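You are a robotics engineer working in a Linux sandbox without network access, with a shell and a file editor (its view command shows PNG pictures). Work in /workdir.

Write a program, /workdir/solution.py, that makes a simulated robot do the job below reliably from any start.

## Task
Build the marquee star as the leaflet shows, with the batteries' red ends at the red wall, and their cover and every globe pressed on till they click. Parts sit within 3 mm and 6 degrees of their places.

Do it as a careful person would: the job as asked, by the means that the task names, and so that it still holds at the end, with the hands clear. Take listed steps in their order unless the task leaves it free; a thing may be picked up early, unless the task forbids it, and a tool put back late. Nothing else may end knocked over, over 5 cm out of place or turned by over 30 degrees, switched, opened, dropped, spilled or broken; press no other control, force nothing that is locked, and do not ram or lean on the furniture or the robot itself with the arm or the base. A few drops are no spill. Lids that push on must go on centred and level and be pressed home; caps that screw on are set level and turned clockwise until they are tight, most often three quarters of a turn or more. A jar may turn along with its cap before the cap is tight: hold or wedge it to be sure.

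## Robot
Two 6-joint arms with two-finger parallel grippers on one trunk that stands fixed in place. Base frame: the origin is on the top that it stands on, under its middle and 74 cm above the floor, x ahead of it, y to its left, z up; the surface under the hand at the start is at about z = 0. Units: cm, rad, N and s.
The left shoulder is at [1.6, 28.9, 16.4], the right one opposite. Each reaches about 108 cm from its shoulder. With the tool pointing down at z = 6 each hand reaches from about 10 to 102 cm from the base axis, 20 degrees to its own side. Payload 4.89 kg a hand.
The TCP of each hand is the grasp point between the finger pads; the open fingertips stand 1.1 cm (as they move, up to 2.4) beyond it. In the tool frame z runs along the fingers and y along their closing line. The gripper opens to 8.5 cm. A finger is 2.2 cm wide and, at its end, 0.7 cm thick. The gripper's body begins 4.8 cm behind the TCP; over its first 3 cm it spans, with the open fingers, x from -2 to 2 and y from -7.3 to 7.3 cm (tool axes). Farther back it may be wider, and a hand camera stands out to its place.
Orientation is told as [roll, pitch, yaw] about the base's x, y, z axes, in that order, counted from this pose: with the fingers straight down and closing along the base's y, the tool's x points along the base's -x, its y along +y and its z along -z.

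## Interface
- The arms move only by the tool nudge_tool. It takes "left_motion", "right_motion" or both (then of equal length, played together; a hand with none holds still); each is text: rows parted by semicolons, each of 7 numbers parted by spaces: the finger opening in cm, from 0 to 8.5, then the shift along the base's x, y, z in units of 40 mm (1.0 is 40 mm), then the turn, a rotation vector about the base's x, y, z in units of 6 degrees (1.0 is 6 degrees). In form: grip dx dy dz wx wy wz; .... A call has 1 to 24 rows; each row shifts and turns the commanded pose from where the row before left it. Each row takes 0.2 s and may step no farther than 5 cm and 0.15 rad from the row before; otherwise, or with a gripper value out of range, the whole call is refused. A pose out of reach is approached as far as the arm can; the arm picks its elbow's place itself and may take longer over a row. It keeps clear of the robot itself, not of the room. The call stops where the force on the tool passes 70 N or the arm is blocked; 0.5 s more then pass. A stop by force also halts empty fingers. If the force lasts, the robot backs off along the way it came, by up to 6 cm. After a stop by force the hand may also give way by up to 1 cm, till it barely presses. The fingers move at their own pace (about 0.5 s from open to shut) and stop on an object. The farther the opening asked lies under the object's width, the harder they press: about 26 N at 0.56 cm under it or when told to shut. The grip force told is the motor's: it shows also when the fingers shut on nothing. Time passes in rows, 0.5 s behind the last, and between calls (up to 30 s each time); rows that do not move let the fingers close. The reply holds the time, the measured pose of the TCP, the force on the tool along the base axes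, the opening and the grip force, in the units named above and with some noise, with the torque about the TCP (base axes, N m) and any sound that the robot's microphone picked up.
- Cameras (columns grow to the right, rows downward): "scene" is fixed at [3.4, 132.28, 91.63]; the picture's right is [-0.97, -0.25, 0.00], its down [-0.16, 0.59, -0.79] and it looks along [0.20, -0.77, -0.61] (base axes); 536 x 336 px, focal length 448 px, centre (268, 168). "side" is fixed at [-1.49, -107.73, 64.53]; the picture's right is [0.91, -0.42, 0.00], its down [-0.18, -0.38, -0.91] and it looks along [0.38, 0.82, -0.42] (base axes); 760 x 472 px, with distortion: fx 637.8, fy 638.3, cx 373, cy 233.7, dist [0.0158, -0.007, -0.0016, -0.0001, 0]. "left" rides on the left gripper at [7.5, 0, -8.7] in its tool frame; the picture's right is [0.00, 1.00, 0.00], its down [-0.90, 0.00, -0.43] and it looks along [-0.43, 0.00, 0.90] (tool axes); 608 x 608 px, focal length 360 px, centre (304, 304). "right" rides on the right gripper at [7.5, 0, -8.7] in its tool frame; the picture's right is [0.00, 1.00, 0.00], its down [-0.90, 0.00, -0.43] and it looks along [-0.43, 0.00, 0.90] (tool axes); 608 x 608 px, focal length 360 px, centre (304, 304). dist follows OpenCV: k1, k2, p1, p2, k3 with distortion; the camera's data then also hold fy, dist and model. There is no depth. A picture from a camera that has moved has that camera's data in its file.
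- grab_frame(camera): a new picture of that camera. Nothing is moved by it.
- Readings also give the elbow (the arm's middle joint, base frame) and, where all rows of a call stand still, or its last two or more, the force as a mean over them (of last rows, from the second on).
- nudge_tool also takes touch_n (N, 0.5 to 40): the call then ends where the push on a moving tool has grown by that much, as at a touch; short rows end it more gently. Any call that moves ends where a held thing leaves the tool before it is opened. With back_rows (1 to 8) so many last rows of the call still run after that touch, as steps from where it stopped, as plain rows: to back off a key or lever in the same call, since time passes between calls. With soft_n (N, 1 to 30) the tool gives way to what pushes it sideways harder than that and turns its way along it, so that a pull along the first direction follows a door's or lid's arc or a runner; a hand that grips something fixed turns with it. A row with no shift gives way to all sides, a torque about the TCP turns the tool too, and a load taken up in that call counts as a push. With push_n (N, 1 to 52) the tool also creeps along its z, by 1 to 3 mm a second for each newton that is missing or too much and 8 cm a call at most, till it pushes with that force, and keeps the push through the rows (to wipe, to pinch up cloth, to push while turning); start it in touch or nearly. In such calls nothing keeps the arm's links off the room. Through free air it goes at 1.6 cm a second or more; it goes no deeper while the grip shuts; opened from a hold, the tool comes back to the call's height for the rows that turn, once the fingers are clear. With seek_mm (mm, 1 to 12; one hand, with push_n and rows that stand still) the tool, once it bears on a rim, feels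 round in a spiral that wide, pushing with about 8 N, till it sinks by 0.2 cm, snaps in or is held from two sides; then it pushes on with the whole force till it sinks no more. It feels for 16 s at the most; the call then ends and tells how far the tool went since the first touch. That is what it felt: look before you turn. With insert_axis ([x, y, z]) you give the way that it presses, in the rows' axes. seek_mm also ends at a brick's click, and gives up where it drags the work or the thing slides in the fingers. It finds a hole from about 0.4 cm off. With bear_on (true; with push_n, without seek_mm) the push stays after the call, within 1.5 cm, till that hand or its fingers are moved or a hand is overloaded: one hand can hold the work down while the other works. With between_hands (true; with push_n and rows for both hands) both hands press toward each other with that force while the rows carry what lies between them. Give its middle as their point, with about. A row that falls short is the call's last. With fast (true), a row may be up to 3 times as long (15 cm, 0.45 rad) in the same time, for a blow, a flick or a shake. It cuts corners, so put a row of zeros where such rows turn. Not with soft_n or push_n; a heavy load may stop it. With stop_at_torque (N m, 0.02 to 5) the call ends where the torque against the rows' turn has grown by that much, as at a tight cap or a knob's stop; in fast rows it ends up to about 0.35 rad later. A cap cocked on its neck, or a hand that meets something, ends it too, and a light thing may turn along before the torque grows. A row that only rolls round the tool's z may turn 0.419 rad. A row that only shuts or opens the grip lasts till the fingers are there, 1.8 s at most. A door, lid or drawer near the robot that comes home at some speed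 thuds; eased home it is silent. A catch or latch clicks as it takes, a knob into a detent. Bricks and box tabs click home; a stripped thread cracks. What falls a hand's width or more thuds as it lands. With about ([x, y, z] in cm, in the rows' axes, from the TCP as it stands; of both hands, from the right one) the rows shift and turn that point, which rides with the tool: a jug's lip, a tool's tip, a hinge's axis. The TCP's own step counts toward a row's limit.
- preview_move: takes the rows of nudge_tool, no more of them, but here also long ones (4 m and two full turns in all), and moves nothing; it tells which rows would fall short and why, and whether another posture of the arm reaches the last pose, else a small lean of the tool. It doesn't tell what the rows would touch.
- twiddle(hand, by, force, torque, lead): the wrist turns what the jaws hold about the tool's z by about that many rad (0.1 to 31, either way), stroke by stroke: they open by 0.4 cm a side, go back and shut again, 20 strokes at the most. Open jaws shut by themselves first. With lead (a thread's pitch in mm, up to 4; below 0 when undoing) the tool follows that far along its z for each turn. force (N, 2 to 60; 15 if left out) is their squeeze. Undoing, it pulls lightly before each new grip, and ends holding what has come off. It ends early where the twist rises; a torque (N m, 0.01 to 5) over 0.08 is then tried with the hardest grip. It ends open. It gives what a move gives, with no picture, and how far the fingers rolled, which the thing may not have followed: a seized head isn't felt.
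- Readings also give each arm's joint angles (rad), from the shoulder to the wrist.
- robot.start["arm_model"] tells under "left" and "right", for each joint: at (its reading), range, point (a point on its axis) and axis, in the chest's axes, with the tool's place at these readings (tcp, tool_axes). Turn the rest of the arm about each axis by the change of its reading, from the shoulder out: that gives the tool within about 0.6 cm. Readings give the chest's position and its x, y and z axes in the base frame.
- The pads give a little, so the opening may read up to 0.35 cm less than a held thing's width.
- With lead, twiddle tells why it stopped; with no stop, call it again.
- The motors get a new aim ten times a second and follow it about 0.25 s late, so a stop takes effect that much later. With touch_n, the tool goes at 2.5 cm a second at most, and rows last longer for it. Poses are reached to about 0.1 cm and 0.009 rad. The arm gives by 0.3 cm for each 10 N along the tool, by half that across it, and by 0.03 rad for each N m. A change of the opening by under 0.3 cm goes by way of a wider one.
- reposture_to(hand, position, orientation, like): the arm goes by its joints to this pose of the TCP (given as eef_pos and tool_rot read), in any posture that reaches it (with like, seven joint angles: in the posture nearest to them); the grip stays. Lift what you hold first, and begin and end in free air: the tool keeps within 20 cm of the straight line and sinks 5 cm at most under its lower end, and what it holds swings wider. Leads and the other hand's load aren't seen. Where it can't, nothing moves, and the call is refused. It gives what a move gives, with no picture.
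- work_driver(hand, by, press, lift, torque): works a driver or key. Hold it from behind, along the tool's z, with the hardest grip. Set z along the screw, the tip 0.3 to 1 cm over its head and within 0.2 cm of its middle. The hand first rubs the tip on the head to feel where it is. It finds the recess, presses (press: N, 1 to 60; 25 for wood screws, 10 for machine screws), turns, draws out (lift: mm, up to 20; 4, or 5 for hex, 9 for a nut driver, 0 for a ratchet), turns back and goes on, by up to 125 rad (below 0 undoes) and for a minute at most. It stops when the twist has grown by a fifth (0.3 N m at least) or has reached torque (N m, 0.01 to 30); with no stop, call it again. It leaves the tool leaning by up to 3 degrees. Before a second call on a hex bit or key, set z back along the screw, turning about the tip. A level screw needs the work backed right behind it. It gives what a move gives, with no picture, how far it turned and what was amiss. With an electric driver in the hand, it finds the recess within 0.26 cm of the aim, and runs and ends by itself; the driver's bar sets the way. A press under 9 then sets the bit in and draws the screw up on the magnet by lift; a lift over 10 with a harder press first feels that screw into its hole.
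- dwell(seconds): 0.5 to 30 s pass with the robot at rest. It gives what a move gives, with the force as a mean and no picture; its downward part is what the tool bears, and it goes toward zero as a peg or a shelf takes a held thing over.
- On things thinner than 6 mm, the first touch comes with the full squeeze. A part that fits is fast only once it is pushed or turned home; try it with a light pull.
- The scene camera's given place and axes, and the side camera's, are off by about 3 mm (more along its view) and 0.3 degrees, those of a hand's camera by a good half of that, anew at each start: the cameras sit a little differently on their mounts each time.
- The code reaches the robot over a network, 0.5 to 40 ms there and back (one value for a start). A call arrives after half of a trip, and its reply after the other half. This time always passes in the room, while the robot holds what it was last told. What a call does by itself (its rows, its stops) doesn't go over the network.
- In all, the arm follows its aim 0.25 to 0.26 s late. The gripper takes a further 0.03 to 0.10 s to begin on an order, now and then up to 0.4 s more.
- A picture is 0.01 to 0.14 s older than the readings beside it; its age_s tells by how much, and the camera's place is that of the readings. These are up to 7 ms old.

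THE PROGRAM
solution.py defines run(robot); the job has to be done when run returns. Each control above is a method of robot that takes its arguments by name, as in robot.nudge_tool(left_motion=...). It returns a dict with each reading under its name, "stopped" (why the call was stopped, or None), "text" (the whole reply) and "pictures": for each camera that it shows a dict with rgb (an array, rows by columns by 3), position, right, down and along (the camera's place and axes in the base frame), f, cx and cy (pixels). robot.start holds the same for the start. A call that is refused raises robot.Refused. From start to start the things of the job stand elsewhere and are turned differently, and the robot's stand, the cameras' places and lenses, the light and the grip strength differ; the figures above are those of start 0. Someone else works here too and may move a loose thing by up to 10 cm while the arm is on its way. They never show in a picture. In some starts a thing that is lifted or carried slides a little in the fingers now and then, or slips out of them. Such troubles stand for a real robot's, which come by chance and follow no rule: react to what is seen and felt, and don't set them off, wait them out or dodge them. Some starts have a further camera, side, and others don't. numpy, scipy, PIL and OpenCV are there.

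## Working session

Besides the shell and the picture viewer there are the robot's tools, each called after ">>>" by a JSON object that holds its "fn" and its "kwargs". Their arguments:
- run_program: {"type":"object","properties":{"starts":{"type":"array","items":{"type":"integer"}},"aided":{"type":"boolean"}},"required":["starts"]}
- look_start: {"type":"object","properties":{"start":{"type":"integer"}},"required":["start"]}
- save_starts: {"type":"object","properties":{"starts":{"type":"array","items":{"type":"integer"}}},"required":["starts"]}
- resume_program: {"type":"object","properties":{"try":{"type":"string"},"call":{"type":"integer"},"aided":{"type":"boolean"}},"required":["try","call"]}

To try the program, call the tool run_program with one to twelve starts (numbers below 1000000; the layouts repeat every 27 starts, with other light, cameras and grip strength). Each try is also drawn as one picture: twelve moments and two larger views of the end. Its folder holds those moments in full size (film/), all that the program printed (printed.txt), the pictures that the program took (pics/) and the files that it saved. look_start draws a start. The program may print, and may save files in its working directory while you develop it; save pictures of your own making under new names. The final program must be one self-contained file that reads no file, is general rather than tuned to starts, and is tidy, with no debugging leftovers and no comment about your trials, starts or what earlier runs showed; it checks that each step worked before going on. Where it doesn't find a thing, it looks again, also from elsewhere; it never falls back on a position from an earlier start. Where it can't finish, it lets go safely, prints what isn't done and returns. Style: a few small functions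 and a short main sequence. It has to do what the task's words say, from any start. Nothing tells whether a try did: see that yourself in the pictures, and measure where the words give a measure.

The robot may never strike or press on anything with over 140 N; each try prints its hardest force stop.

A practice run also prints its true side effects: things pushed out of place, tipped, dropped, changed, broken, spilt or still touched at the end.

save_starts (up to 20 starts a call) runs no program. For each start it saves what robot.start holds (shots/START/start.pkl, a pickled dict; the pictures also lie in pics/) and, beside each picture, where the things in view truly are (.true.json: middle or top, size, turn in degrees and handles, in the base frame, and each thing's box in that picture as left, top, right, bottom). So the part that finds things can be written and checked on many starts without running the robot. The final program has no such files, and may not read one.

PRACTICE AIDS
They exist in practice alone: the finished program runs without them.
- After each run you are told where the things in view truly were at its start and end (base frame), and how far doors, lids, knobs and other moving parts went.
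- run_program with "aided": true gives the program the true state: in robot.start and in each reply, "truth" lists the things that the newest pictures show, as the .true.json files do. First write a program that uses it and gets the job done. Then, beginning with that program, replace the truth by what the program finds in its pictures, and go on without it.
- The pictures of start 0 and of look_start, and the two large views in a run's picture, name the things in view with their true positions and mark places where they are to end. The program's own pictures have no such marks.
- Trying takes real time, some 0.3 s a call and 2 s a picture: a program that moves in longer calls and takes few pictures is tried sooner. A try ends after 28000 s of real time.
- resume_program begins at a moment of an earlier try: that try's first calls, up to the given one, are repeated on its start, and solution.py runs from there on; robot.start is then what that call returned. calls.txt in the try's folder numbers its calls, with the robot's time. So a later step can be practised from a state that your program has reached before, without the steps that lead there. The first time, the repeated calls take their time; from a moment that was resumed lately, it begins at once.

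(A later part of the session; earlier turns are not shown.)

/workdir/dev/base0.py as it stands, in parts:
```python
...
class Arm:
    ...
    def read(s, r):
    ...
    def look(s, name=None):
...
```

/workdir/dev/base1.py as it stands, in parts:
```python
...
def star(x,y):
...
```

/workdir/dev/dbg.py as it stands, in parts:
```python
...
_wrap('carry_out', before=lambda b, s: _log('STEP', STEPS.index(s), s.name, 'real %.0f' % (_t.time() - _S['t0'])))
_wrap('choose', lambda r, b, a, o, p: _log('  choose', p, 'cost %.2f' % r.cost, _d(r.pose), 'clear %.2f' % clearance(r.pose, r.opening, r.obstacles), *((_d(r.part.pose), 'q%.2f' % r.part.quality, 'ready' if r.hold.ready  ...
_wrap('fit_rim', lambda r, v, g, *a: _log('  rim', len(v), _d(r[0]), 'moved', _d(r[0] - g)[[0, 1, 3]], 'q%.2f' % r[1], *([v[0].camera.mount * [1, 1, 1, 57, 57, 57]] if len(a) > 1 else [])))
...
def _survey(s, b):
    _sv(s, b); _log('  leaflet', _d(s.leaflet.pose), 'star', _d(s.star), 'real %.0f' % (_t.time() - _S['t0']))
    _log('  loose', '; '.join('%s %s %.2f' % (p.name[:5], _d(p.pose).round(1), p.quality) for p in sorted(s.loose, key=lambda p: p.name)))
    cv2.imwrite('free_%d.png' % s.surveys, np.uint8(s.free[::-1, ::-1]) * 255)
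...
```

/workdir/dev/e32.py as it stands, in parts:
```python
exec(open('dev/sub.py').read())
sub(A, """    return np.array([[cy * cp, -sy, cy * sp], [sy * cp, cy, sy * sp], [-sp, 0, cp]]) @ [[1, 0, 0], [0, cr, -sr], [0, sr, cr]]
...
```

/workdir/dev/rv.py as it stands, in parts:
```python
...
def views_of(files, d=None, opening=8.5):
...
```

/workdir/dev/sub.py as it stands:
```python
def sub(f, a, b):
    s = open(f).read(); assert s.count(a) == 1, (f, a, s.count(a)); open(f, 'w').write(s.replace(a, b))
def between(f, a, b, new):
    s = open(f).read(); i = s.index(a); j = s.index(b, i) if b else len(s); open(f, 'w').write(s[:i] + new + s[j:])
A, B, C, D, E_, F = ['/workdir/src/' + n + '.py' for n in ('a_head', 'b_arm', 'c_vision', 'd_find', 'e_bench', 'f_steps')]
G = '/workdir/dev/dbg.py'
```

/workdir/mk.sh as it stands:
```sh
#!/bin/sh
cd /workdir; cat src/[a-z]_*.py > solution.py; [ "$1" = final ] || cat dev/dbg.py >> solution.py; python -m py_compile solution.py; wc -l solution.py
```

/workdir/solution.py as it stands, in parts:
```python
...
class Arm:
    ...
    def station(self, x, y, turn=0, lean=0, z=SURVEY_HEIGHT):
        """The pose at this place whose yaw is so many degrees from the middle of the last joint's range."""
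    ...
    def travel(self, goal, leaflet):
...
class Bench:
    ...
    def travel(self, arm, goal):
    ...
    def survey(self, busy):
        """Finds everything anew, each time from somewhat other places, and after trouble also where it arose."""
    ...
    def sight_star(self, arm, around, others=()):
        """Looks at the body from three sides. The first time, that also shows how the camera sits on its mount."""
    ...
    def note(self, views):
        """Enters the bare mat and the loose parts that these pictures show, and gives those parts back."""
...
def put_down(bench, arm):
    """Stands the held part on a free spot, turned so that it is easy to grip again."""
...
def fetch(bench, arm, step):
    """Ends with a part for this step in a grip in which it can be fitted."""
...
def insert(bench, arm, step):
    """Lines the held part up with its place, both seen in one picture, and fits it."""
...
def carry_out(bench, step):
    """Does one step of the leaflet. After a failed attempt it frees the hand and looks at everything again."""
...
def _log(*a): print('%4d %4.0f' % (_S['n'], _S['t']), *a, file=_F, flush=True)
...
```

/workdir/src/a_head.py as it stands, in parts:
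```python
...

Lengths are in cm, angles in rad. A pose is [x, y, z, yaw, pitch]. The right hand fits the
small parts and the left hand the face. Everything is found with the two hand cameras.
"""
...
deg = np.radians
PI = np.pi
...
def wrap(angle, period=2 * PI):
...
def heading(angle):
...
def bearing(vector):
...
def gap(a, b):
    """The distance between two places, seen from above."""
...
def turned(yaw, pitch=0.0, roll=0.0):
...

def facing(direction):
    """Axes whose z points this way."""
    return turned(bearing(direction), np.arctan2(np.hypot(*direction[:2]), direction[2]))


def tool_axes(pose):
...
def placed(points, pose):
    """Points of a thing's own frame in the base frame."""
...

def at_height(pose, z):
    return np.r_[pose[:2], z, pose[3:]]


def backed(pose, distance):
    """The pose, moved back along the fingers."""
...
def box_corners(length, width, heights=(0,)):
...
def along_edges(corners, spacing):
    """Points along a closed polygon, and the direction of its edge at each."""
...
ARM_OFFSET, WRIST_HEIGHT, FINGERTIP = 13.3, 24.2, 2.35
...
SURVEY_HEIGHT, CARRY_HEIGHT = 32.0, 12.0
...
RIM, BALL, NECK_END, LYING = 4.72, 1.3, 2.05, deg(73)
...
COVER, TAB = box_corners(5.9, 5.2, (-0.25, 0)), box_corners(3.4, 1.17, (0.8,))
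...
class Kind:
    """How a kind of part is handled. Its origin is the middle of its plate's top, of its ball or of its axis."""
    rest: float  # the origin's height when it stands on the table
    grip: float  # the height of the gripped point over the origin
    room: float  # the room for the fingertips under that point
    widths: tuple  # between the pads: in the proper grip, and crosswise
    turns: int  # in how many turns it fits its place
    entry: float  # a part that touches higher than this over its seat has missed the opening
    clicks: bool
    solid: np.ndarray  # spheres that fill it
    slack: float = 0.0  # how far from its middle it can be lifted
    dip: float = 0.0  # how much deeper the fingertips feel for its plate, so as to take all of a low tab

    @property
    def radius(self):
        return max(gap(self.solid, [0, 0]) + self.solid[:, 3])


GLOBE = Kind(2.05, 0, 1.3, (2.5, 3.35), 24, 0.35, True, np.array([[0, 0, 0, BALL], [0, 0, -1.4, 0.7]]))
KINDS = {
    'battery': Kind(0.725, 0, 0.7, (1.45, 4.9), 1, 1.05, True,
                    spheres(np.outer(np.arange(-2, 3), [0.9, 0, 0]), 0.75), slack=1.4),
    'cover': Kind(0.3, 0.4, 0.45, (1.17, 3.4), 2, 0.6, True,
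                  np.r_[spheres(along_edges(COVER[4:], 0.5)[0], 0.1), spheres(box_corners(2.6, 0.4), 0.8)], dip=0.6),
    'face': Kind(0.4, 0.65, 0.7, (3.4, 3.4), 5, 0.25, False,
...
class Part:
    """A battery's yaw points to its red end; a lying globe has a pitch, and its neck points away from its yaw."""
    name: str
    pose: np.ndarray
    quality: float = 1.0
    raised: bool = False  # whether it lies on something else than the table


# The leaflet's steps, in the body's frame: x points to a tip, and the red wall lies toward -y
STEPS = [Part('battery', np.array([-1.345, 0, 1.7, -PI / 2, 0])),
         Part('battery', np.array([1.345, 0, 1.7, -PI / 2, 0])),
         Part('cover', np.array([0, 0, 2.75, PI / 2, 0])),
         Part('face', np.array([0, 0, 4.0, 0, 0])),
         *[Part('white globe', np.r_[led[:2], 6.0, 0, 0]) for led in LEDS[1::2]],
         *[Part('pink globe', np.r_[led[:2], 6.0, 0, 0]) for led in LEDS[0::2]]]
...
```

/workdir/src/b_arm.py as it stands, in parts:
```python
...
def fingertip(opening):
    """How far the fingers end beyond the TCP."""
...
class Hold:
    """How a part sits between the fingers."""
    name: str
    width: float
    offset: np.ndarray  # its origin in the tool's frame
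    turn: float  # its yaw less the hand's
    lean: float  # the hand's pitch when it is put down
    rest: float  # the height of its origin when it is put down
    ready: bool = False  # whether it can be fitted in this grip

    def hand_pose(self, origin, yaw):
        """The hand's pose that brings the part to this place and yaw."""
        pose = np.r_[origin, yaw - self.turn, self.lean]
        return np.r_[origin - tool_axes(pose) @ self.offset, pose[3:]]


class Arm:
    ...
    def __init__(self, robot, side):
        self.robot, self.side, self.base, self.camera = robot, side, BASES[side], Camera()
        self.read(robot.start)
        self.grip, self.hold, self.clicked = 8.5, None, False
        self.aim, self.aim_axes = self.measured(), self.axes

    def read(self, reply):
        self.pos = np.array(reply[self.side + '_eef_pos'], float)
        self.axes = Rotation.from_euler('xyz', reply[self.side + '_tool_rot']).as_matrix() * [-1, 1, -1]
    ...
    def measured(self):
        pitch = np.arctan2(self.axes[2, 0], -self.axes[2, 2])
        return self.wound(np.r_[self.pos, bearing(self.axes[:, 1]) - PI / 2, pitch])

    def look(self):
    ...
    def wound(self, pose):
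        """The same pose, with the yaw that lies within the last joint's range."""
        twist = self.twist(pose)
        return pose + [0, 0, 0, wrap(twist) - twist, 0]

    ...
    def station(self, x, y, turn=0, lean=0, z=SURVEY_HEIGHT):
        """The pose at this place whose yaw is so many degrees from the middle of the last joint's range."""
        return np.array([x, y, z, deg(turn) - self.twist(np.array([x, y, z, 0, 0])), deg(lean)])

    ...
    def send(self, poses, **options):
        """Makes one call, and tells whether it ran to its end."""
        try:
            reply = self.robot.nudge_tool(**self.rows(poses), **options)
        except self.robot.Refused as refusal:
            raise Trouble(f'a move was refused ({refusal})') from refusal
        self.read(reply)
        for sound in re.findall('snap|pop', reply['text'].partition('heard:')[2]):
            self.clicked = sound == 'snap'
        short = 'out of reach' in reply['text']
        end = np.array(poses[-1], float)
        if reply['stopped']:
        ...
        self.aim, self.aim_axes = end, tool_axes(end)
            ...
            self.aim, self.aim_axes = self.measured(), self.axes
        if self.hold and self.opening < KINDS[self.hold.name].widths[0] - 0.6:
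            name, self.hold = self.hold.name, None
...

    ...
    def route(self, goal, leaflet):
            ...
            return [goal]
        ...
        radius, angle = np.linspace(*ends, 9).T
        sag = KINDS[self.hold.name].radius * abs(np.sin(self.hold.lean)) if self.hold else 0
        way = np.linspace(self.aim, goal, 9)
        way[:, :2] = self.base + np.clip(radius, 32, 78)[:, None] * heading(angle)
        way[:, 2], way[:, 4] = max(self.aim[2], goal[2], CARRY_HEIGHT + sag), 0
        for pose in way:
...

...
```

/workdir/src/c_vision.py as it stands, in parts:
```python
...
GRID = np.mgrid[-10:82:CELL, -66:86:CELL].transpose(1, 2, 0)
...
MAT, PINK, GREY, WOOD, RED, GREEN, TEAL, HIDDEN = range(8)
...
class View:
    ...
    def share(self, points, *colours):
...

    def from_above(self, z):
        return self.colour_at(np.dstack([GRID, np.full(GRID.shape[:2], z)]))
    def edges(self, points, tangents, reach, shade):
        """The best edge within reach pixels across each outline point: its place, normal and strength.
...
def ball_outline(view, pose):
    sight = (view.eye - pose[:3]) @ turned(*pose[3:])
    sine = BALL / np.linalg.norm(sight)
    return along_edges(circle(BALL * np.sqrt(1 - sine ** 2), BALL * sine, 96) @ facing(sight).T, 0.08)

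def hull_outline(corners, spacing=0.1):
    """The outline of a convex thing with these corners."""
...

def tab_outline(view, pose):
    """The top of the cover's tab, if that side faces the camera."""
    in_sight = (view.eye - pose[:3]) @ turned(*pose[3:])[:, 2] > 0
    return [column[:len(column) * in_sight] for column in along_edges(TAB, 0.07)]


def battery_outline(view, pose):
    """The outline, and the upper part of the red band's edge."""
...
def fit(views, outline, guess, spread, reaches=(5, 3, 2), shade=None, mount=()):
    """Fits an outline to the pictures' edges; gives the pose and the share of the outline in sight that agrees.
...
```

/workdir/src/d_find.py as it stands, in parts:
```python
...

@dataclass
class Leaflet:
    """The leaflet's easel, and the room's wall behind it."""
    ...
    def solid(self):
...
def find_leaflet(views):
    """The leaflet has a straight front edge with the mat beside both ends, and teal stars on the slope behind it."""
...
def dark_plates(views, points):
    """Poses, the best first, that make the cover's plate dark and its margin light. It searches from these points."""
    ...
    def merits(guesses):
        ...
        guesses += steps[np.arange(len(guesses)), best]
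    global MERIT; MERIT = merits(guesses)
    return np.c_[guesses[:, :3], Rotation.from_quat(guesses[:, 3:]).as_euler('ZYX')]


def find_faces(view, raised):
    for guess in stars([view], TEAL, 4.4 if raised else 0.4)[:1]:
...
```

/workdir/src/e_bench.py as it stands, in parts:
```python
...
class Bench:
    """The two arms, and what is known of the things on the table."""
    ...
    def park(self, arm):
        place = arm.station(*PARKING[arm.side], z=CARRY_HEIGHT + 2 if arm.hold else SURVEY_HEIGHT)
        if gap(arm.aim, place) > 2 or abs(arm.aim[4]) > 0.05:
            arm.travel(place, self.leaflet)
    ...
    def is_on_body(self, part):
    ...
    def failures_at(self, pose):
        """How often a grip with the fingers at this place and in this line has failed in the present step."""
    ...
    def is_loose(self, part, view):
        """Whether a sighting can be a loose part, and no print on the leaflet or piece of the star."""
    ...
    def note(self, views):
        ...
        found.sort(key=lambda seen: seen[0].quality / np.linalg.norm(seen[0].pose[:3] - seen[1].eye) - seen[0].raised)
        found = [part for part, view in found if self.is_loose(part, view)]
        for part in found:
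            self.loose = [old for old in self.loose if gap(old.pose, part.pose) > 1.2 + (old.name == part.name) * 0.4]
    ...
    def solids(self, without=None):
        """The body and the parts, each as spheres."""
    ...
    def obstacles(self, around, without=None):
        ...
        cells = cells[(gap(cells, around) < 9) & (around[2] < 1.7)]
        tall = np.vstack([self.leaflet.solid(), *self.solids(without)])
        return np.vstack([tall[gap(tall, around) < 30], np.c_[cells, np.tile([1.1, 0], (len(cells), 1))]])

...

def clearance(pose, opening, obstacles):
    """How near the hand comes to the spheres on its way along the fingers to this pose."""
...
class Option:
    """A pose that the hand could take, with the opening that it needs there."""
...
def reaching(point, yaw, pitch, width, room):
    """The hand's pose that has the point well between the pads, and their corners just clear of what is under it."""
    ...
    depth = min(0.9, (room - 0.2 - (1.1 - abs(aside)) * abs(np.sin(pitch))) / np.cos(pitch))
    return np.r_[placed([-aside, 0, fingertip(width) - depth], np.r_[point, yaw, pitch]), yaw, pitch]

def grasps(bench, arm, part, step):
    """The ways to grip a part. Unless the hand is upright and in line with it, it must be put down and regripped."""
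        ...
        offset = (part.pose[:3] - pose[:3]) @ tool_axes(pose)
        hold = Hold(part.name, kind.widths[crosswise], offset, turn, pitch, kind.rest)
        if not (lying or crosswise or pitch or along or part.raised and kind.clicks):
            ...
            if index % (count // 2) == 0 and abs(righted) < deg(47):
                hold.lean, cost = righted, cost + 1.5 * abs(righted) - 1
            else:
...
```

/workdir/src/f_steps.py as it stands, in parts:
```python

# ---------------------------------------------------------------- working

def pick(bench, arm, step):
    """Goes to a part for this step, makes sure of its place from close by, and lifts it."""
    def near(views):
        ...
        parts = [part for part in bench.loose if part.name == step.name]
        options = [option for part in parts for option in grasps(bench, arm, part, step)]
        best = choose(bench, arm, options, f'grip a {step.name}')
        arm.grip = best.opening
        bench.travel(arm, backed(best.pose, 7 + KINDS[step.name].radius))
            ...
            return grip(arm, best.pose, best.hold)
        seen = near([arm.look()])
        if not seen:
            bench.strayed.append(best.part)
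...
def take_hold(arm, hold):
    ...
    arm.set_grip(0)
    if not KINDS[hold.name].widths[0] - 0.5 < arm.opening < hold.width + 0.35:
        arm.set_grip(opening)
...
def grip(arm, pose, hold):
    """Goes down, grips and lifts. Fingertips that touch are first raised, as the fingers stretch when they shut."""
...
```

View /workdir/v/a.png

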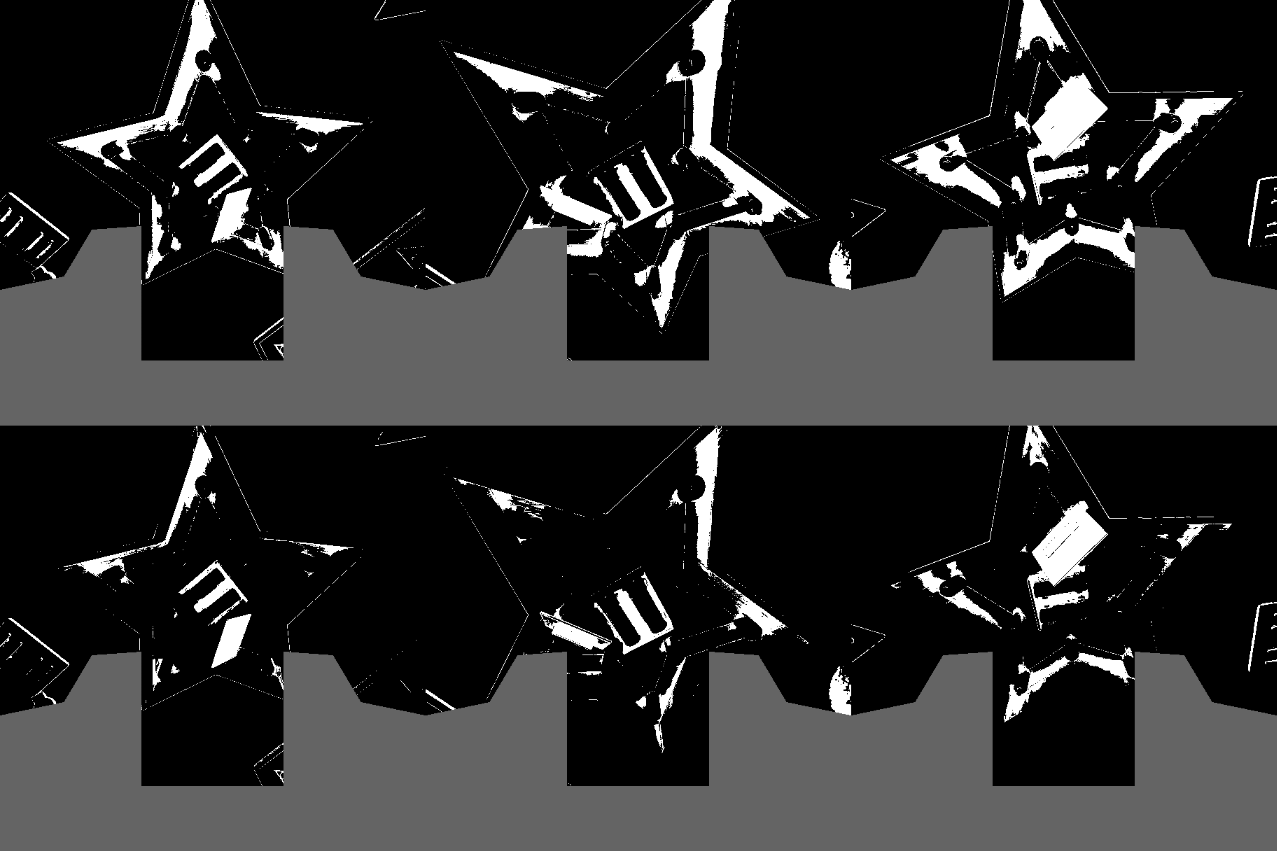

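```bash
cd /workdir && python - <<'EOF'
exec(open('dev/sub.py').read())
# --- poses with roll
sub(A, '''A pose is [x, y, z, yaw, pitch]. The right hand fits the
small parts and the left hand the face. Everything is found with the two hand cameras.''', '''A pose is [x, y, z, yaw, pitch, roll]; that of a thing
may lack the roll. The right hand fits the small parts and the left hand the face.
Everything is found with the two hand cameras.''')
sub(A, '''def facing(direction):
    """Axes whose z points this way."""
    return turned(bearing(direction), np.arctan2(np.hypot(*direction[:2]), direction[2]))
''', '''def slant(direction):
    """The angle between a direction and the z axis."""
    return np.arctan2(np.hypot(*direction[:2]), direction[2])
''')
sub(C, "@ facing(sight).T, 0.08)", "@ axes.T, 0.08)")
sub(C, "    sine = BALL / np.linalg.norm(sight)\n", "    sine, axes = BALL / np.linalg.norm(sight), turned(bearing(sight), slant(sight))\n")
sub(A, '''def at_height(pose, z):''', '''def composed(own, pose):
    """A pose given in a thing's own frame, in the base frame."""
    return np.r_[placed(own[:3], pose), Rotation.from_matrix(turned(*pose[3:]) @ turned(*own[3:])).as_euler('ZYX')]


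def at_height(pose, z):''')
sub(A, '''    raised: bool = False  # whether it lies on something else than the table
''', '''    raised: bool = False  # whether it lies on something else than the table

    @property
    def tumbled(self):
        """A cover that is not flat on the table can lie any way up."""
        return self.raised and self.name == 'cover'
''')
sub(B, "    lean: float  # the hand's pitch when it is put down", "    lean: tuple  # the hand's pitch and roll when it is put down")
sub(B, '''    def hand_pose(self, origin, yaw):''', '''    @property
    def least_width(self):
        """The width between the pads if the part swings round there."""
        return min(self.width, KINDS[self.name].widths[0])

    @property
    def sag(self):
        """How much lower than usual the part may hang when the hand is upright."""
        return KINDS[self.name].radius * np.sin(np.hypot(*self.lean)) + max(0, self.offset[2] - FINGERTIP)

    def hand_pose(self, origin, yaw):''')
sub(B, '''        pitch = np.arctan2(self.axes[2, 0], -self.axes[2, 2])
        return self.wound(np.r_[self.pos, bearing(self.axes[:, 1]) - PI / 2, pitch])
''', '''        return self.wound(np.r_[self.pos, Rotation.from_matrix(self.axes * [-1, 1, -1]).as_euler('ZYX')])
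''')
sub(B, "wrap(twist) - twist, 0]", "wrap(twist) - twist, 0, 0]")
sub(B, "deg(lean)])", "deg(lean), 0])")
sub(B, "self.opening < KINDS[self.hold.name].widths[0] - 0.6", "self.opening < self.hold.least_width - 0.6")
sub(B, '''        sag = KINDS[self.hold.name].radius * abs(np.sin(self.hold.lean)) if self.hold else 0
''', '')
sub(B, "way[:, 2], way[:, 4] = max(self.aim[2], goal[2], CARRY_HEIGHT + sag), 0", "way[:, 2], way[:, 4:] = max(self.aim[2], goal[2], CARRY_HEIGHT + (self.hold.sag if self.hold else 0)), 0")
sub(B, "        self.aim, self.aim_axes = self.measured(), self.axes\n\n    def read", "        self.aim, self.aim_axes = self.measured(), self.axes\n        self.bumps = []  # spheres where the wrist has met something unseen\n\n    def read")
sub(B, "        short = 'out of reach' in reply['text']\n", "        if 'leant on' in reply['text']:\n            self.bumps.append(np.r_[backed(self.measured(), WRIST_HEIGHT)[:3], 4])\n        short = 'out of reach' in reply['text']\n")
sub(E_, "abs(arm.aim[4]) > 0.05", "np.hypot(*arm.aim[4:]) > 0.05")
sub(E_, '''        tall = np.vstack([self.leaflet.solid(), *self.solids(without)])
        return np.vstack([tall[gap(tall, around) < 30],''', '''        tall = np.vstack([self.leaflet.solid(), *self.solids(without), *self.left.bumps, *self.right.bumps])
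        return np.vstack([tall[gap(tall, around) < 34],''')
sub(E_, '''        found = [part for part, view in found if self.is_loose(part, view)]
''', '''        if len(views) > 1 and self.strayed and self.strayed[0].name == 'cover':
            found += find_tumbled_cover(views, [lost.pose for lost in self.strayed])
        found = [part for part, view in found if self.is_loose(part, view)]
''')
between(C, 'def tab_outline', 'def battery_outline', '''def tab_outline(view, pose):
    """The outline of the cover, with the top of its tab if that side faces the camera."""
    plate = hull_outline(COVER)(view, pose)
    return [np.vstack(both) for both in zip(plate, along_edges(TAB, 0.1))] if view.faces(pose) else plate


''')
sub(C, '''    def from_above(self, z):''', '''    def faces(self, pose):
        """Whether the camera sees the upper side of a flat thing."""
        return (self.eye - pose[:3]) @ turned(*pose[3:])[:, 2] > 0

    def from_above(self, z):''')
sub(D, "    global MERIT; MERIT = merits(guesses)\n", "")
sub(D, '''def find_faces(''', '''def find_tumbled_cover(views, places):
    """A cover that lies near one of these places, any way up; it comes with the nearest view of it."""
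    cells = GRID[::2, ::2][np.min([gap(GRID[::2, ::2], place) for place in places], 0) < 15]
    points = np.stack([np.c_[cells, np.full(len(cells), z)] for z in np.arange(0.3, 6, 0.5)], 1)
    fits = []
    for guess, turn, flip in itertools.product(dark_plates(views, points), (0, PI / 2), (0, PI)):
        near = sorted(views, key=lambda view: np.linalg.norm(view.eye - guess[:3]))
        near = [view for view in near if view.share(placed(COVER, guess), HIDDEN) < 0.5][:4]
        if len(near) > 1:
            guess = composed([0, 0, -0.25 * flip / PI, turn, 0, flip], guess)
            pose, quality = fit(near, tab_outline, guess, [0.5] * 3 + [0.2] * 3, (6, 3, 2))
            tab = along_edges(placed(TAB, pose), 0.1)
            proof = sum((view.edges(*tab, 1, None)[2] > 2.5).mean() - 0.2 for view in near if view.faces(pose))
            fits.append((quality + 0.7 * proof / len(near), quality, pose, near[0]))
    _, quality, pose, view = max(fits, key=lambda result: result[0], default=[0] * 4)
    if quality > 0.5:
        flat = pose[2] < 0.6 and turned(*pose[3:])[2, 2] > 0.98
        yield Part('cover', np.r_[pose[:4], 0] if flat else pose, quality, not flat), view


def find_faces(''')
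# --- planning
between(F, 'def clearance', '@dataclass\nclass Option', '''def hand_blocks(opening):
    """Blocks that hold the hand, in the tool's frame: from x, to x, half the width in y, front end in z."""
    half = opening / 2
    return np.array([[-1.1, 1.1, half + 0.8, FINGERTIP], [-1.4, 1.4, half + 1.6, FINGERTIP - 1.5],
                     [-2, 2, half + 3.3, -1.4], [-2, 2, 7.3, -4], [-6, 3.75, 4, -7.3], [3, 9.5, 2, -7], [-5, 5, 5, -14]])


def clearance(pose, opening, obstacles):
    """How near the hand comes to the spheres on its way along the fingers to this pose."""
    start, end, half, front = hand_blocks(opening).T[..., None]
    x, y, z = ((obstacles[:, :3] - pose[:3]) @ tool_axes(pose)).T
    outside = np.maximum([np.maximum(start - x, x - end), abs(y) - half, z - front], 0)
    return (np.linalg.norm(outside, axis=0) - obstacles[:, 3]).min(initial=9)


def lowest(pose, opening):
    """The height of the hand's lowest corner."""
    (start, end, half, front), (x, y, z) = hand_blocks(opening).T, tool_axes(pose)[2]
    return pose[2] + min(np.minimum(start * x, end * x) - half * abs(y) + np.minimum(front, fingertip(opening)) * z)


''')
sub(F, "np.r_[point, yaw, pitch]), yaw, pitch]", "np.r_[point, yaw, pitch]), yaw, pitch, 0]")
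sub(F, "offset, turn, pitch, kind.rest)", "offset, turn, (pitch, 0), kind.rest)")
sub(F, "hold.lean, cost = righted, cost", "hold.lean, cost = (righted, 0), cost")
sub(F, '''

# ---------------------------------------------------------------- working
''', '''

def cover_grips():
    """Poses of the hand in the cover's frame, each with its width: on the tab, across the plate, or pinching its edge."""
    kind = KINDS['cover']
    for quarter, pitch in itertools.product(range(4), deg(np.arange(-180, 180, 12))):
        yaw, tab, plate = quarter * PI / 2, kind.widths[quarter % 2], 2 * COVER[0, 1 - quarter % 2]
        if abs(pitch) < deg(40):
            yield reaching([0, 0, kind.grip], yaw, pitch, tab, kind.room), tab
        for along in (0, -1.3, 1.3):
            pose = np.r_[along * heading(yaw), -0.12, yaw, pitch, 0]
            yield backed(pose, fingertip(plate) - 0.65 + abs(np.sin(pitch))), plate
    for point in along_edges(box_corners(4.7, 4.0, [-0.12]), 0.8)[0]:
        for turn, roll in itertools.product(deg([0, -20, 20, -40, 40]), (PI / 2, -PI / 2)):
            yield backed(np.r_[point, bearing(point) + turn + roll, 0, roll], FINGERTIP - 0.4), 0.25


def righting_hold(own, width):
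    """The hold of the cover in such a grip. It is put down so that it falls tab up, if the hand can lean that far."""
    axes = turned(*own[3:])
    normal = axes[2] if slant(axes[2]) < deg(133) else -axes[2]
    up = turned(bearing(normal), min(slant(normal), max(deg(45), slant(normal) - deg(76))))[:, 2]
    lean, rest = (-np.arcsin(up[0]), np.arctan2(up[1], up[2])), -min(np.r_[COVER, TAB] @ axes @ up)
    hold = Hold('cover', width, -own[:3] @ tool_axes(own), 0, lean, rest)
    fall = max(0, 0.1 - lowest(hold.hand_pose(np.array([0, 0, rest]), 0), width + 1))
    hold.rest += fall
    return hold, fall + slant(axes @ up) ** 2 / 2


def tumbled_grasps(bench, part):
    """The ways to grip a cover that lies any way up."""
    obstacles, on_body = bench.obstacles(part.pose, part), bench.is_on_body(part)
    for own, width in cover_grips():
        pose = composed(own, part.pose)
        lean = slant(turned(*pose[3:])[:, 2])
        if lean < deg(52) and lowest(pose, width) > (0.5 if on_body else 0.05):
            hold, cost = righting_hold(own, width)
            cost += lean + 1.5 * bench.failures_at(pose) + 0.3 * (width not in KINDS['cover'].widths)
            yield Option(cost, pose, width + 1.2, obstacles, hold, part)
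            yield Option(cost + 0.7, pose, width + 0.6, obstacles, hold, part)


# ---------------------------------------------------------------- working
''')
sub(F, '''        options = [option for part in parts for option in grasps(bench, arm, part, step)]
''', '''        options = [option for part in parts
                   for option in (tumbled_grasps(bench, part) if part.tumbled else grasps(bench, arm, part, step))]
''')
sub(F, "        seen = near([arm.look()])\n", "        seen = [] if best.part.tumbled else near([arm.look()])\n")
sub(F, "KINDS[hold.name].widths[0] - 0.5 <", "hold.least_width - 0.5 <")
sub(G, "'RELAY lean %.0f' % np.degrees(r.hold.lean)", "'RELAY lean %s w%.2f rest %.1f' % (np.degrees(r.hold.lean).round(), r.hold.width, r.hold.rest)")
sub(G, "_d(s.leaflet.pose), 'star'", "_d(s.leaflet.pose), 'wall', s.leaflet.wall, 'star'")
EOF
cat > dev/t_tum.py <<'EOF'
exec(open('dev/rv.py').read())
import time
d='runs/038_start20481'
fs = sorted([f for f in glob.glob(d + '/pics/*.png') if re.search(r'\d_(left|right)', f)], key=lambda f: int(os.path.basename(f).split('_')[0]))
V = views_of(fs, d)
def _d(p): return np.r_[p[:3], np.degrees(p[3:])]
for views in (V, V[-3:]):
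    t=time.time(); R=list(find_tumbled_cover(views, [np.array([30,14.])])); print(time.time()-t, [(_d(p.pose), p.quality, p.raised) for p,v in R])
b = Bench.__new__(Bench); b.leaflet=find_leaflet(V[:10]); b.star=np.array([27.13,20.46,0,deg(-.62),0]); b.done=STEPS[:2]; b.loose=[]; b.strayed=[]; b.free=np.ones(GRID.shape[:2],np.uint8)
class A_: bumps=[]
b.left=b.right=A_
print(b.leaflet)
def plan(part, n=5):
    t=time.time(); O=list(tumbled_grasps(b, part)); out=[]
    for o in O:
        r=clearance(o.pose,o.opening,o.obstacles)
        if r>=0: out.append((o.cost+14*max(0,.6-r)**2, r, o))
    out.sort(key=lambda x:x[0]); print(len(O), len(out), '%.1fs'%(time.time()-t))
    for c,r,o in out[:n]: print('  %.2f clear %.2f'%(c,r), _d(o.pose), o.hold.width, np.degrees(o.hold.lean), '%.2f'%o.hold.rest, o.hold.offset)
plan(R[0][0])
for name,p in (('upside down',[30,-30,0.8,0.3,0,PI]),('upside down tilted',[30,-30,0.95,0.3,0,PI-deg(21.6)]),('on box',[27.2,20.4,2.8,1.5,0,0]),('upside down on box',[27.2,20.4,3.2,1.5,0,PI])):
    print(name); plan(Part('cover',np.array(p),1,True),3)
EOF
python dev/t_tum.py
```

```text
5.7207252979278564 [(array([ 32.22,  19.31,   2.88, 123.61,  -0.09,  54.06]), np.float64(0.7440525020508614), True)]
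3.102142572402954 [(array([ 32.23,  19.32,   2.84, 123.75,  -0.05,  54.1 ]), np.float64(0.8710691823899371), True)]
Leaflet(pose=array([49.01, 27.91,  0.  ,  0.17,  0.  ]), wall=np.float64(73.5))Traceback (most recent call last):
  File "<stdin>", line 98, in <module>
  File "<string>", line 4, in between
ValueError: substring not found
Traceback (most recent call last):
  File "/workdir/dev/t_tum.py", line 20, in <module>
    plan(R[0][0])
    ~~~~^^^^^^^^^
  File "/workdir/dev/t_tum.py", line 14, in plan
    t=time.time(); O=list(tumbled_grasps(b, part)); out=[]
                          ^^^^^^^^^^^^^^
NameError: name 'tumbled_grasps' is not defined
```

```bash
cd /workdir && python - <<'EOF'
exec(open('dev/sub.py').read())
between(E_, 'def clearance', '@dataclass\nclass Option', '''def hand_blocks(opening):
    """Blocks that hold the hand, in the tool's frame: from x, to x, half the width in y, front end in z."""
    half = opening / 2
    return np.array([
        [-1.1, 1.1, half + 0.8, FINGERTIP], [-1.4, 1.4, half + 1.6, FINGERTIP - 1.5], [-2, 2, half + 3.3, -1.4],
        [-2, 2, 7.3, -4], [-6, 3.75, 4, -7.3], [3, 9.5, 2, -7], [-5, 5, 5, -14]])


def clearance(pose, opening, obstacles):
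    """How near the hand comes to the spheres on its way along the fingers to this pose."""
    start, end, half, front = hand_blocks(opening).T[..., None]
    x, y, z = ((obstacles[:, :3] - pose[:3]) @ tool_axes(pose)).T
    outside = np.maximum([np.maximum(start - x, x - end), abs(y) - half, z - front], 0)
    return (np.linalg.norm(outside, axis=0) - obstacles[:, 3]).min(initial=9)


def lowest(pose, opening):
    """The height of the hand's lowest corner."""
    (start, end, half, front), (x, y, z) = hand_blocks(opening).T, tool_axes(pose)[2]
    return pose[2] + min(np.minimum(start * x, end * x) - half * abs(y) + np.minimum(front, fingertip(opening)) * z)


''')
sub(E_, "np.r_[point, yaw, pitch]), yaw, pitch]", "np.r_[point, yaw, pitch]), yaw, pitch, 0]")
sub(E_, "offset, turn, pitch, kind.rest)", "offset, turn, (pitch, 0), kind.rest)")
sub(E_, "hold.lean, cost = righted, cost", "hold.lean, cost = (righted, 0), cost")
open(E_, 'a').write('''

def cover_grips():
    """Poses of the hand in the cover's frame, with their widths: on the tab, across the plate, or pinching its edge."""
    kind = KINDS['cover']
    for quarter, pitch in itertools.product(range(4), deg(np.arange(-180, 180, 12))):
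        yaw, tab, plate = quarter * PI / 2, kind.widths[quarter % 2], 2 * COVER[0, 1 - quarter % 2]
        if abs(pitch) < deg(40):
            yield reaching([0, 0, kind.grip], yaw, pitch, tab, kind.room), tab
        for along in (0, -1.3, 1.3):
            pose = np.r_[along * heading(yaw), -0.12, yaw, pitch, 0]
            yield backed(pose, fingertip(plate) - 0.65 + abs(np.sin(pitch))), plate
    for point in along_edges(box_corners(4.7, 4.0, [-0.12]), 0.8)[0]:
        for turn, roll in itertools.product(deg([0, -20, 20, -40, 40]), (PI / 2, -PI / 2)):
            yield backed(np.r_[point, bearing(point) + turn + roll, 0, roll], FINGERTIP - 0.4), 0.25


def righting_hold(own, width):
    """The hold of the cover in such a grip, and its cost. If the hand can lean far enough, it is put down tab up."""
    axes = turned(*own[3:])
    normal = axes[2] if slant(axes[2]) < deg(133) else -axes[2]
    up = turned(bearing(normal), min(slant(normal), max(deg(45), slant(normal) - deg(76))))[:, 2]
    lean, rest = (-np.arcsin(up[0]), np.arctan2(up[1], up[2])), -min(np.r_[COVER, TAB] @ axes @ up)
    hold = Hold('cover', width, -own[:3] @ tool_axes(own), 0, lean, rest)
    fall = max(0, 0.1 - lowest(hold.hand_pose(np.array([0, 0, rest]), 0), width + 1))
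    hold.rest += fall
    return hold, fall + slant(axes @ up) ** 2 / 2


def tumbled_grasps(bench, part):
    """The ways to grip a cover that lies any way up."""
    obstacles, floor = bench.obstacles(part.pose, part), 0.5 if bench.is_on_body(part) else 0.05
    for own, width in cover_grips():
        pose = composed(own, part.pose)
        lean = slant(turned(*pose[3:])[:, 2])
        if lean < deg(52) and lowest(pose, width) > floor:
            hold, cost = righting_hold(own, width)
            cost += lean + 1.5 * bench.failures_at(pose) + 0.3 * (width not in KINDS['cover'].widths)
            yield Option(cost, pose, width + 1.2, obstacles, hold, part)
            yield Option(cost + 0.7, pose, width + 0.6, obstacles, hold, part)
''')
sub(F, '''        options = [option for part in parts for option in grasps(bench, arm, part, step)]
''', '''        options = [option for part in parts
                   for option in (tumbled_grasps(bench, part) if part.tumbled else grasps(bench, arm, part, step))]
''')
sub(F, "        seen = near([arm.look()])\n", "        seen = [] if best.part.tumbled else near([arm.look()])\n")
sub(F, "KINDS[hold.name].widths[0] - 0.5 <", "hold.least_width - 0.5 <")
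sub(G, "'RELAY lean %.0f' % np.degrees(r.hold.lean)", "'RELAY lean %s w%.2f rest %.1f' % (np.degrees(r.hold.lean).round(), r.hold.width, r.hold.rest)")
sub(G, "_d(s.leaflet.pose), 'star'", "_d(s.leaflet.pose), 'wall', s.leaflet.wall, 'star'")
EOF
python dev/t_tum.py
```

```text
5.798142671585083 [(array([ 32.22,  19.31,   2.88, 123.61,  -0.09,  54.06]), np.float64(0.7440525020508614), True)]
3.2544567584991455 [(array([ 32.23,  19.32,   2.84, 123.75,  -0.05,  54.1 ]), np.float64(0.8710691823899371), True)]
Leaflet(pose=array([49.01, 27.91,  0.  ,  0.17,  0.  ]), wall=np.float64(73.5))
204 28 0.1s
  1.24 clear 0.62 [ 29.06  19.72   5.97 -58.76  -3.41  35.97] 0.25 [-0. 45.] 2.17 [-1.8   0.12  4.09]
  1.24 clear 0.62 [ 29.06  19.72   5.97 121.24   3.41 -35.97] 0.25 [ -0. -45.] 2.17 [ 1.8  -0.12  4.09]
  1.43 clear 0.55 [ 29.17  19.83   5.76 -74.88 -23.76  39.84] 0.25 [-0. 45.] 2.81 [-0.    0.12  4.26]
  1.43 clear 0.55 [ 29.17  19.83   5.76 105.12  23.76 -39.84] 0.25 [ -0. -45.] 2.81 [ 0.   -0.12  4.26]
  1.48 clear 0.50 [ 28.78  20.32   5.83 -71.06 -19.4   38.44] 0.25 [-0. 45.] 2.71 [-0.96  0.12  4.57]
upside down
192 192 0.1s
  2.02 clear 9.00 [ 30.81 -32.62   2.22 -72.81  48.     0.  ] 5.9 [-56.   0.] 2.58 [ 0.78 -0.    2.98]
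  2.02 clear 9.00 [  27.28  -30.84    2.31 -162.81   48.      0.  ] 5.2 [-56.   0.] 2.92 [0.78 0.   3.13]
  2.02 clear 9.00 [ 29.19 -27.38   2.22 107.19  48.    -0.  ] 5.9 [-56.   0.] 2.58 [ 0.78 -0.    2.98]
upside down tilted
84 84 0.1s
  1.64 clear 9.00 [ 30.24 -30.78   2.8  107.19 -26.4    0.  ] 5.9 [56.  0.] 2.58 [ 0.09 -0.    2.02]
  1.64 clear 9.00 [ 29.88 -29.63   2.32 107.19 -26.4    0.  ] 5.9 [56.  0.] 2.58 [ 0.96 -0.    1.05]
  1.64 clear 9.00 [ 30.6  -31.94   3.28 107.19 -26.4    0.  ] 5.9 [56.  0.] 2.58 [-0.78  0.    2.98]
on box
272 56 0.1s
  0.14 clear 0.50 [27.2  20.4   5.3  85.94  0.    0.  ] 1.17 [-0.  0.] 0.25 [0.  0.  2.5]
  0.14 clear 0.50 [ 27.2   20.4    5.3  -94.06   0.     0.  ] 1.17 [-0.  0.] 0.25 [0.  0.  2.5]
  0.35 clear 0.50 [ 27.18  20.11   5.48  85.94 -12.    -0.  ] 1.17 [-12.   0.] 0.25 [0.27 0.   2.68]
upside down on box
216 0 0.1s
```

```bash
cd /workdir && python - <<'EOF'
exec(open('dev/sub.py').read())
sub(E_, "    obstacles, floor = bench.obstacles(part.pose, part), 0.5 if", "    obstacles, floor = bench.obstacles(part.pose, part) - [0, 0, 0, 0.2], 0.5 if")
EOF
cat > dev/h_cover.py <<'EOF'

# ---- harness: drop the cover over the body again and again
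import random as _r
def _tc(): return '; '.join('%s y%s t%s' % (t['centre'], t['yaw'], t['tilt']) for t in _S['truth'] if 'cover' in t['name'])
_ftc = find_tumbled_cover
def find_tumbled_cover(views, places):
    r = list(_ftc(views, places))
    _log('  tumbled', len(views), [(_d(p.pose).round(1), 'tilt %.0f' % np.degrees(slant(turned(*p.pose[3:])[:, 2])), 'q%.2f' % p.quality) for p, v in r], 'TRUE', _tc())
    _pk.dump(([(cv2.imencode('.png', np.uint8(v.rgb))[1], v.given, v.f, v.middle, v.camera.mount, v.camera.mat, v.brightness) for v in views], places, _S['truth']), open('tum_%04d.pkl' % _S['n'], 'wb'))
    return r
def _test(robot):
    rng = _r.Random(float(sum(robot.start['pictures']['scene']['position'])))
    bench = Bench(robot)
    for s in STEPS[:2]: carry_out(bench, s)
    arm, step = bench.right, STEPS[2]
    bench.strayed = []
    for cycle in range(CYCLES + 1):
        for attempt in range(3):
            try:
                if arm.hold: put_down(bench, arm)
                if attempt or cycle == 1: bench.survey(arm)
                elif cycle:
                    bench.loose = [p for p in bench.loose if p.name != 'cover']; bench.note(bench.sight_star(arm, bench.star))
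                fetch(bench, arm, step); break
            except Trouble as t:
                print('  ', t); bench.strayed.append(Part('cover', arm.measured()))
        else:
            print('FAILED cycle', cycle, _tc()); return
        print('ok', cycle, end='; ')
        if cycle == CYCLES: break
        way = heading(rng.uniform(0, 2 * PI)); at = bench.star[:2] + heading(rng.uniform(0, 2 * PI)) * rng.uniform(1, 9.5)
        pose = arm.station(*(at - 5 * way), rng.uniform(-90, 90), z=12); _log('CYCLE', cycle + 1, at - bench.star[:2])
        try:
            bench.travel(arm, pose)
            ps = [pose + np.r_[way * k * 1.6, 0, 0, 0, 0] for k in range(1, 5)]
            rows = [r.split() for r in arm.rows(ps)['right_motion'].split(';')]
            for r in rows[2:]: r[0] = '2.2'
            arm.read(robot.nudge_tool(right_motion='; '.join(' '.join(r) for r in rows))); arm.aim, arm.aim_axes, arm.hold, arm.grip = ps[-1], tool_axes(ps[-1]), None, 2.2
        except Trouble as t: print('  ', t)
        bench.strayed = [Part('cover', arm.measured())]
    try: insert(bench, arm, step)
    except Trouble as t: print(t)
_run = _test
CYCLES = 7
EOF
./mk.sh; cat dev/h_cover.py >> solution.py
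```

```text
1347 solution.py
```

>>> {"fn": "run_program", "kwargs": {"starts": [300,301,302,303], "aided": true}}

```text
start 300: the program ran to its end; ended at 1644 s after 829 calls; force stops 0; side effects: none; picture: runs/039_start300/film.png
truly, at the start (base frame, cm): marquee star middle [39.0, 14.5, 2.4], turned -93.0 degrees; star face middle [29.0, 50.6, 0.9], turned -1.0 degrees; green battery middle [23.0, -29.8, 0.7], turned -161.0 degrees; green battery middle [11.3, 16.0, 0.7], turned 105.0 degrees; battery cover middle [14.1, -8.2, 0.5], turned -1.0 degrees; pink globe middle [31.2, -6.6, 2.2], turned -87.0 degrees; white globe middle [31.5, -11.4, 2.2], turned -87.0 degrees; pink globe middle [32.1, -21.0, 2.2], turned -87.0 degrees; white globe middle [31.8, -16.2, 2.2], turned -87.0 degrees; pink globe middle [44.7, -6.0, 1.6], turned -19.0 degrees; white globe middle [34.4, -37.8, 1.6], turned -146.0 degrees; pink globe middle [37.0, -11.1, 2.2], turned -87.0 degrees; white globe middle [37.5, -20.7, 2.2], turned -87.0 degrees; pink globe middle [50.6, -14.5, 1.6], turned -43.0 degrees; white globe middle [45.6, -18.4, 1.6], turned -67.0 degrees; star leaflet middle [67.2, 15.4, 13.3], turned -88.0 degrees
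truly, at the end (base frame, cm): marquee star middle [38.8, 14.5, 2.4], turned -93.0 degrees; star face middle [29.0, 50.6, 0.9], turned -1.0 degrees; green battery middle [38.6, 14.5, 1.7], turned -94.0 degrees; green battery middle [35.9, 14.7, 1.7], turned -93.0 degrees; battery cover middle [39.7, 19.6, 2.1], turned 63.0 degrees; pink globe middle [31.2, -6.6, 2.2], turned -87.0 degrees; white globe middle [31.5, -11.4, 2.2], turned -87.0 degrees; pink globe middle [32.1, -21.0, 2.2], turned -87.0 degrees; white globe middle [31.8, -16.2, 2.2], turned -87.0 degrees; pink globe middle [44.7, -6.0, 1.6], turned -19.0 degrees; white globe middle [34.4, -37.8, 1.6], turned -146.0 degrees; pink globe middle [37.0, -11.1, 2.2], turned -87.0 degrees; white globe middle [37.5, -20.7, 2.2], turned -87.0 degrees; pink globe middle [50.6, -14.5, 1.6], turned -43.0 degrees; white globe middle [45.6, -18.4, 1.6], turned -67.0 degrees; star leaflet middle [67.2, 15.4, 13.3], turned -88.0 degrees
Fitting a battery: the battery left the fingers.
ok 0; ok 1; ok 2;    there is no way to grip a cover
   there is no way to grip a cover
ok 3; ok 4;    the cover left the fingers
ok 5; ok 6;    there is no way to grip a cover
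   there is no way to grip a cover
   there is no way to grip a cover
FAILED cycle 7 [39.7, 19.6, 2.1] y63.0 t152

start 301: the program ran to its end; ended at 1020 s after 553 calls; force stops 0; side effects: none; picture: runs/039_start301/film.png
truly, at the start (base frame, cm): marquee star middle [37.1, 6.4, 2.4], turned -91.0 degrees; star face middle [33.1, 39.5, 0.9], turned 90.0 degrees; green battery middle [7.7, -11.2, 0.7], turned -6.0 degrees; green battery middle [15.6, -32.2, 0.7], turned -21.0 degrees; battery cover middle [23.8, -27.8, 0.5], turned -76.0 degrees; pink globe middle [32.1, -14.7, 2.2], turned -90.0 degrees; white globe middle [32.0, -19.5, 2.2], turned -90.0 degrees; pink globe middle [32.0, -29.1, 2.2], turned -90.0 degrees; white globe middle [32.0, -24.3, 2.2], turned -90.0 degrees; pink globe middle [37.6, -14.7, 2.2], turned -90.0 degrees; white globe middle [29.3, -40.2, 1.6], turned -23.0 degrees; pink globe middle [53.9, -11.7, 1.6], turned 166.0 degrees; white globe middle [52.5, -20.8, 1.6], turned 78.0 degrees; pink globe middle [50.2, -41.1, 1.6], turned 169.0 degrees; white globe middle [58.4, -21.7, 1.6], turned -14.0 degrees; star leaflet middle [68.7, 8.4, 13.3], turned -90.0 degrees
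truly, at the end (base frame, cm): marquee star middle [36.6, 6.3, 2.4], turned -91.0 degrees; star face middle [33.1, 39.5, 0.9], turned 90.0 degrees; green battery middle [33.8, 6.3, 1.7], turned -91.0 degrees; green battery middle [36.5, 6.3, 1.7], turned -91.0 degrees; battery cover middle [37.6, 12.4, 1.1], turned 11.0 degrees; pink globe middle [32.1, -14.7, 2.2], turned -90.0 degrees; white globe middle [32.0, -19.5, 2.2], turned -90.0 degrees; pink globe middle [32.0, -29.1, 2.2], turned -90.0 degrees; white globe middle [32.0, -24.3, 2.2], turned -90.0 degrees; pink globe middle [37.6, -14.7, 2.2], turned -90.0 degrees; white globe middle [29.3, -40.2, 1.6], turned -23.0 degrees; pink globe middle [53.9, -11.7, 1.6], turned 166.0 degrees; white globe middle [52.5, -20.8, 1.6], turned 78.0 degrees; pink globe middle [50.2, -41.1, 1.6], turned 169.0 degrees; white globe middle [58.4, -21.7, 1.6], turned -14.0 degrees; battery rest middle [23.1, -18.0, 0.5], turned -90.0 degrees
ok 0; ok 1;    the fingers missed the cover
ok 2; ok 3;    there is no way to grip a cover
   there is no way to grip a cover
   there is no way to grip a cover
FAILED cycle 4 [37.6, 12.4, 1.1] y11.0 t180

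start 302: the program ran to its end; ended at 930 s after 485 calls; force stops 0; side effects: none; picture: runs/039_start302/film.png
truly, at the start (base frame, cm): marquee star middle [39.6, 4.7, 2.4], turned -88.0 degrees; star face middle [29.0, 38.4, 0.9], turned -101.0 degrees; green battery middle [6.9, -7.2, 0.7], turned -9.0 degrees; green battery middle [20.8, 12.9, 0.7], turned -72.0 degrees; battery cover middle [12.6, -27.0, 0.5], turned 65.0 degrees; pink globe middle [16.8, -11.4, 1.6], turned 158.0 degrees; white globe middle [32.8, -21.9, 2.2], turned -90.0 degrees; pink globe middle [29.7, -34.1, 1.6], turned 116.0 degrees; white globe middle [32.8, -26.7, 2.2], turned -90.0 degrees; pink globe middle [50.9, -14.2, 1.6], turned 16.0 degrees; white globe middle [24.9, -39.1, 1.6], turned -35.0 degrees; pink globe middle [44.4, -15.3, 1.6], turned 132.0 degrees; white globe middle [58.4, -29.2, 1.6], turned -14.0 degrees; pink globe middle [39.3, -45.6, 1.6], turned -21.0 degrees; white globe middle [44.1, -26.6, 1.6], turned -101.0 degrees; star leaflet middle [66.1, -0.3, 13.3], turned -89.0 degrees
truly, at the end (base frame, cm): marquee star middle [39.4, 4.7, 2.4], turned -88.0 degrees; star face middle [29.0, 38.4, 0.9], turned -101.0 degrees; green battery middle [36.5, 4.6, 1.7], turned -88.0 degrees; green battery middle [39.2, 4.7, 1.7], turned -88.0 degrees; battery cover middle [32.0, 7.3, 2.5], turned 57.0 degrees; pink globe middle [16.8, -11.4, 1.6], turned 158.0 degrees; white globe middle [32.8, -21.9, 2.2], turned -90.0 degrees; pink globe middle [29.7, -34.1, 1.6], turned 116.0 degrees; white globe middle [32.8, -26.7, 2.2], turned -90.0 degrees; pink globe middle [54.7, -16.3, 1.3], turned 131.0 degrees; white globe middle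 [24.9, -39.1, 1.6], turned -35.0 degrees; pink globe middle [44.4, -15.3, 1.6], turned 132.0 degrees; white globe middle [58.4, -29.2, 1.6], turned -14.0 degrees; pink globe middle [39.3, -45.6, 1.6], turned -21.0 degrees; white globe middle [44.1, -26.6, 1.6], turned -101.0 degrees; star leaflet middle [66.1, -0.3, 13.3], turned -89.0 degrees
   the fingers missed the cover
ok 0;    the cover left the fingers
ok 1; ok 2;    there is no way to grip a cover
   there is no way to grip a cover
   there is no way to grip a cover
FAILED cycle 3 [32.0, 7.3, 2.5] y57.0 t135

start 303: the program ran to its end; ended at 663 s after 361 calls; force stops 0; side effects: none; picture: runs/039_start303/film.png
truly, at the start (base frame, cm): marquee star middle [25.0, 14.3, 2.4], turned -89.0 degrees; star face middle [35.7, 49.9, 0.9], turned 22.0 degrees; green battery middle [9.9, -28.0, 0.7], turned 19.0 degrees; green battery middle [42.0, -15.3, 0.7], turned 108.0 degrees; battery cover middle [0.9, -15.4, 0.5], turned 26.0 degrees; pink globe middle [27.8, -7.1, 2.2], turned -90.0 degrees; white globe middle [27.8, -11.9, 2.2], turned -90.0 degrees; pink globe middle [27.8, -21.5, 2.2], turned -90.0 degrees; white globe middle [17.8, -17.3, 1.6], turned 72.0 degrees; pink globe middle [41.8, -6.3, 1.6], turned 169.0 degrees; white globe middle [19.0, -27.7, 1.6], turned -117.0 degrees; pink globe middle [33.3, -11.9, 2.2], turned -90.0 degrees; white globe middle [33.3, -21.5, 2.2], turned -90.0 degrees; pink globe middle [26.7, -31.5, 1.6], turned 102.0 degrees; white globe middle [33.3, -16.7, 2.2], turned -90.0 degrees; star leaflet middle [58.6, 5.9, 13.3], turned -84.0 degrees
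truly, at the end (base frame, cm): marquee star middle [24.8, 14.5, 2.4], turned -89.0 degrees; star face middle [35.7, 49.9, 0.9], turned 22.0 degrees; green battery middle [24.7, 14.5, 1.7], turned -89.0 degrees; green battery middle [21.9, 14.4, 1.7], turned -89.0 degrees; battery cover middle [18.7, 10.4, 1.9], turned -178.0 degrees; pink globe middle [27.8, -7.1, 2.2], turned -90.0 degrees; white globe middle [27.8, -11.9, 2.2], turned -90.0 degrees; pink globe middle [27.8, -21.5, 2.2], turned -90.0 degrees; white globe middle [17.8, -17.3, 1.6], turned 72.0 degrees; pink globe middle [41.8, -6.3, 1.6], turned 169.0 degrees; pink globe middle [33.3, -11.9, 2.2], turned -90.0 degrees; white globe middle [33.3, -21.5, 2.2], turned -90.0 degrees; pink globe middle [26.7, -31.5, 1.6], turned 102.0 degrees; white globe middle [33.3, -16.7, 2.2], turned -90.0 degrees; battery rest middle [18.1, -8.0, 0.5], turned -90.0 degrees; globe holder middle [30.6, -16.7, 0.6], turned -90.0 degrees
ok 0; ok 1;    there is no way to grip a cover
   there is no way to grip a cover
   there is no way to grip a cover
FAILED cycle 2 [18.7, 10.4, 1.9] y-178.0 t151
```

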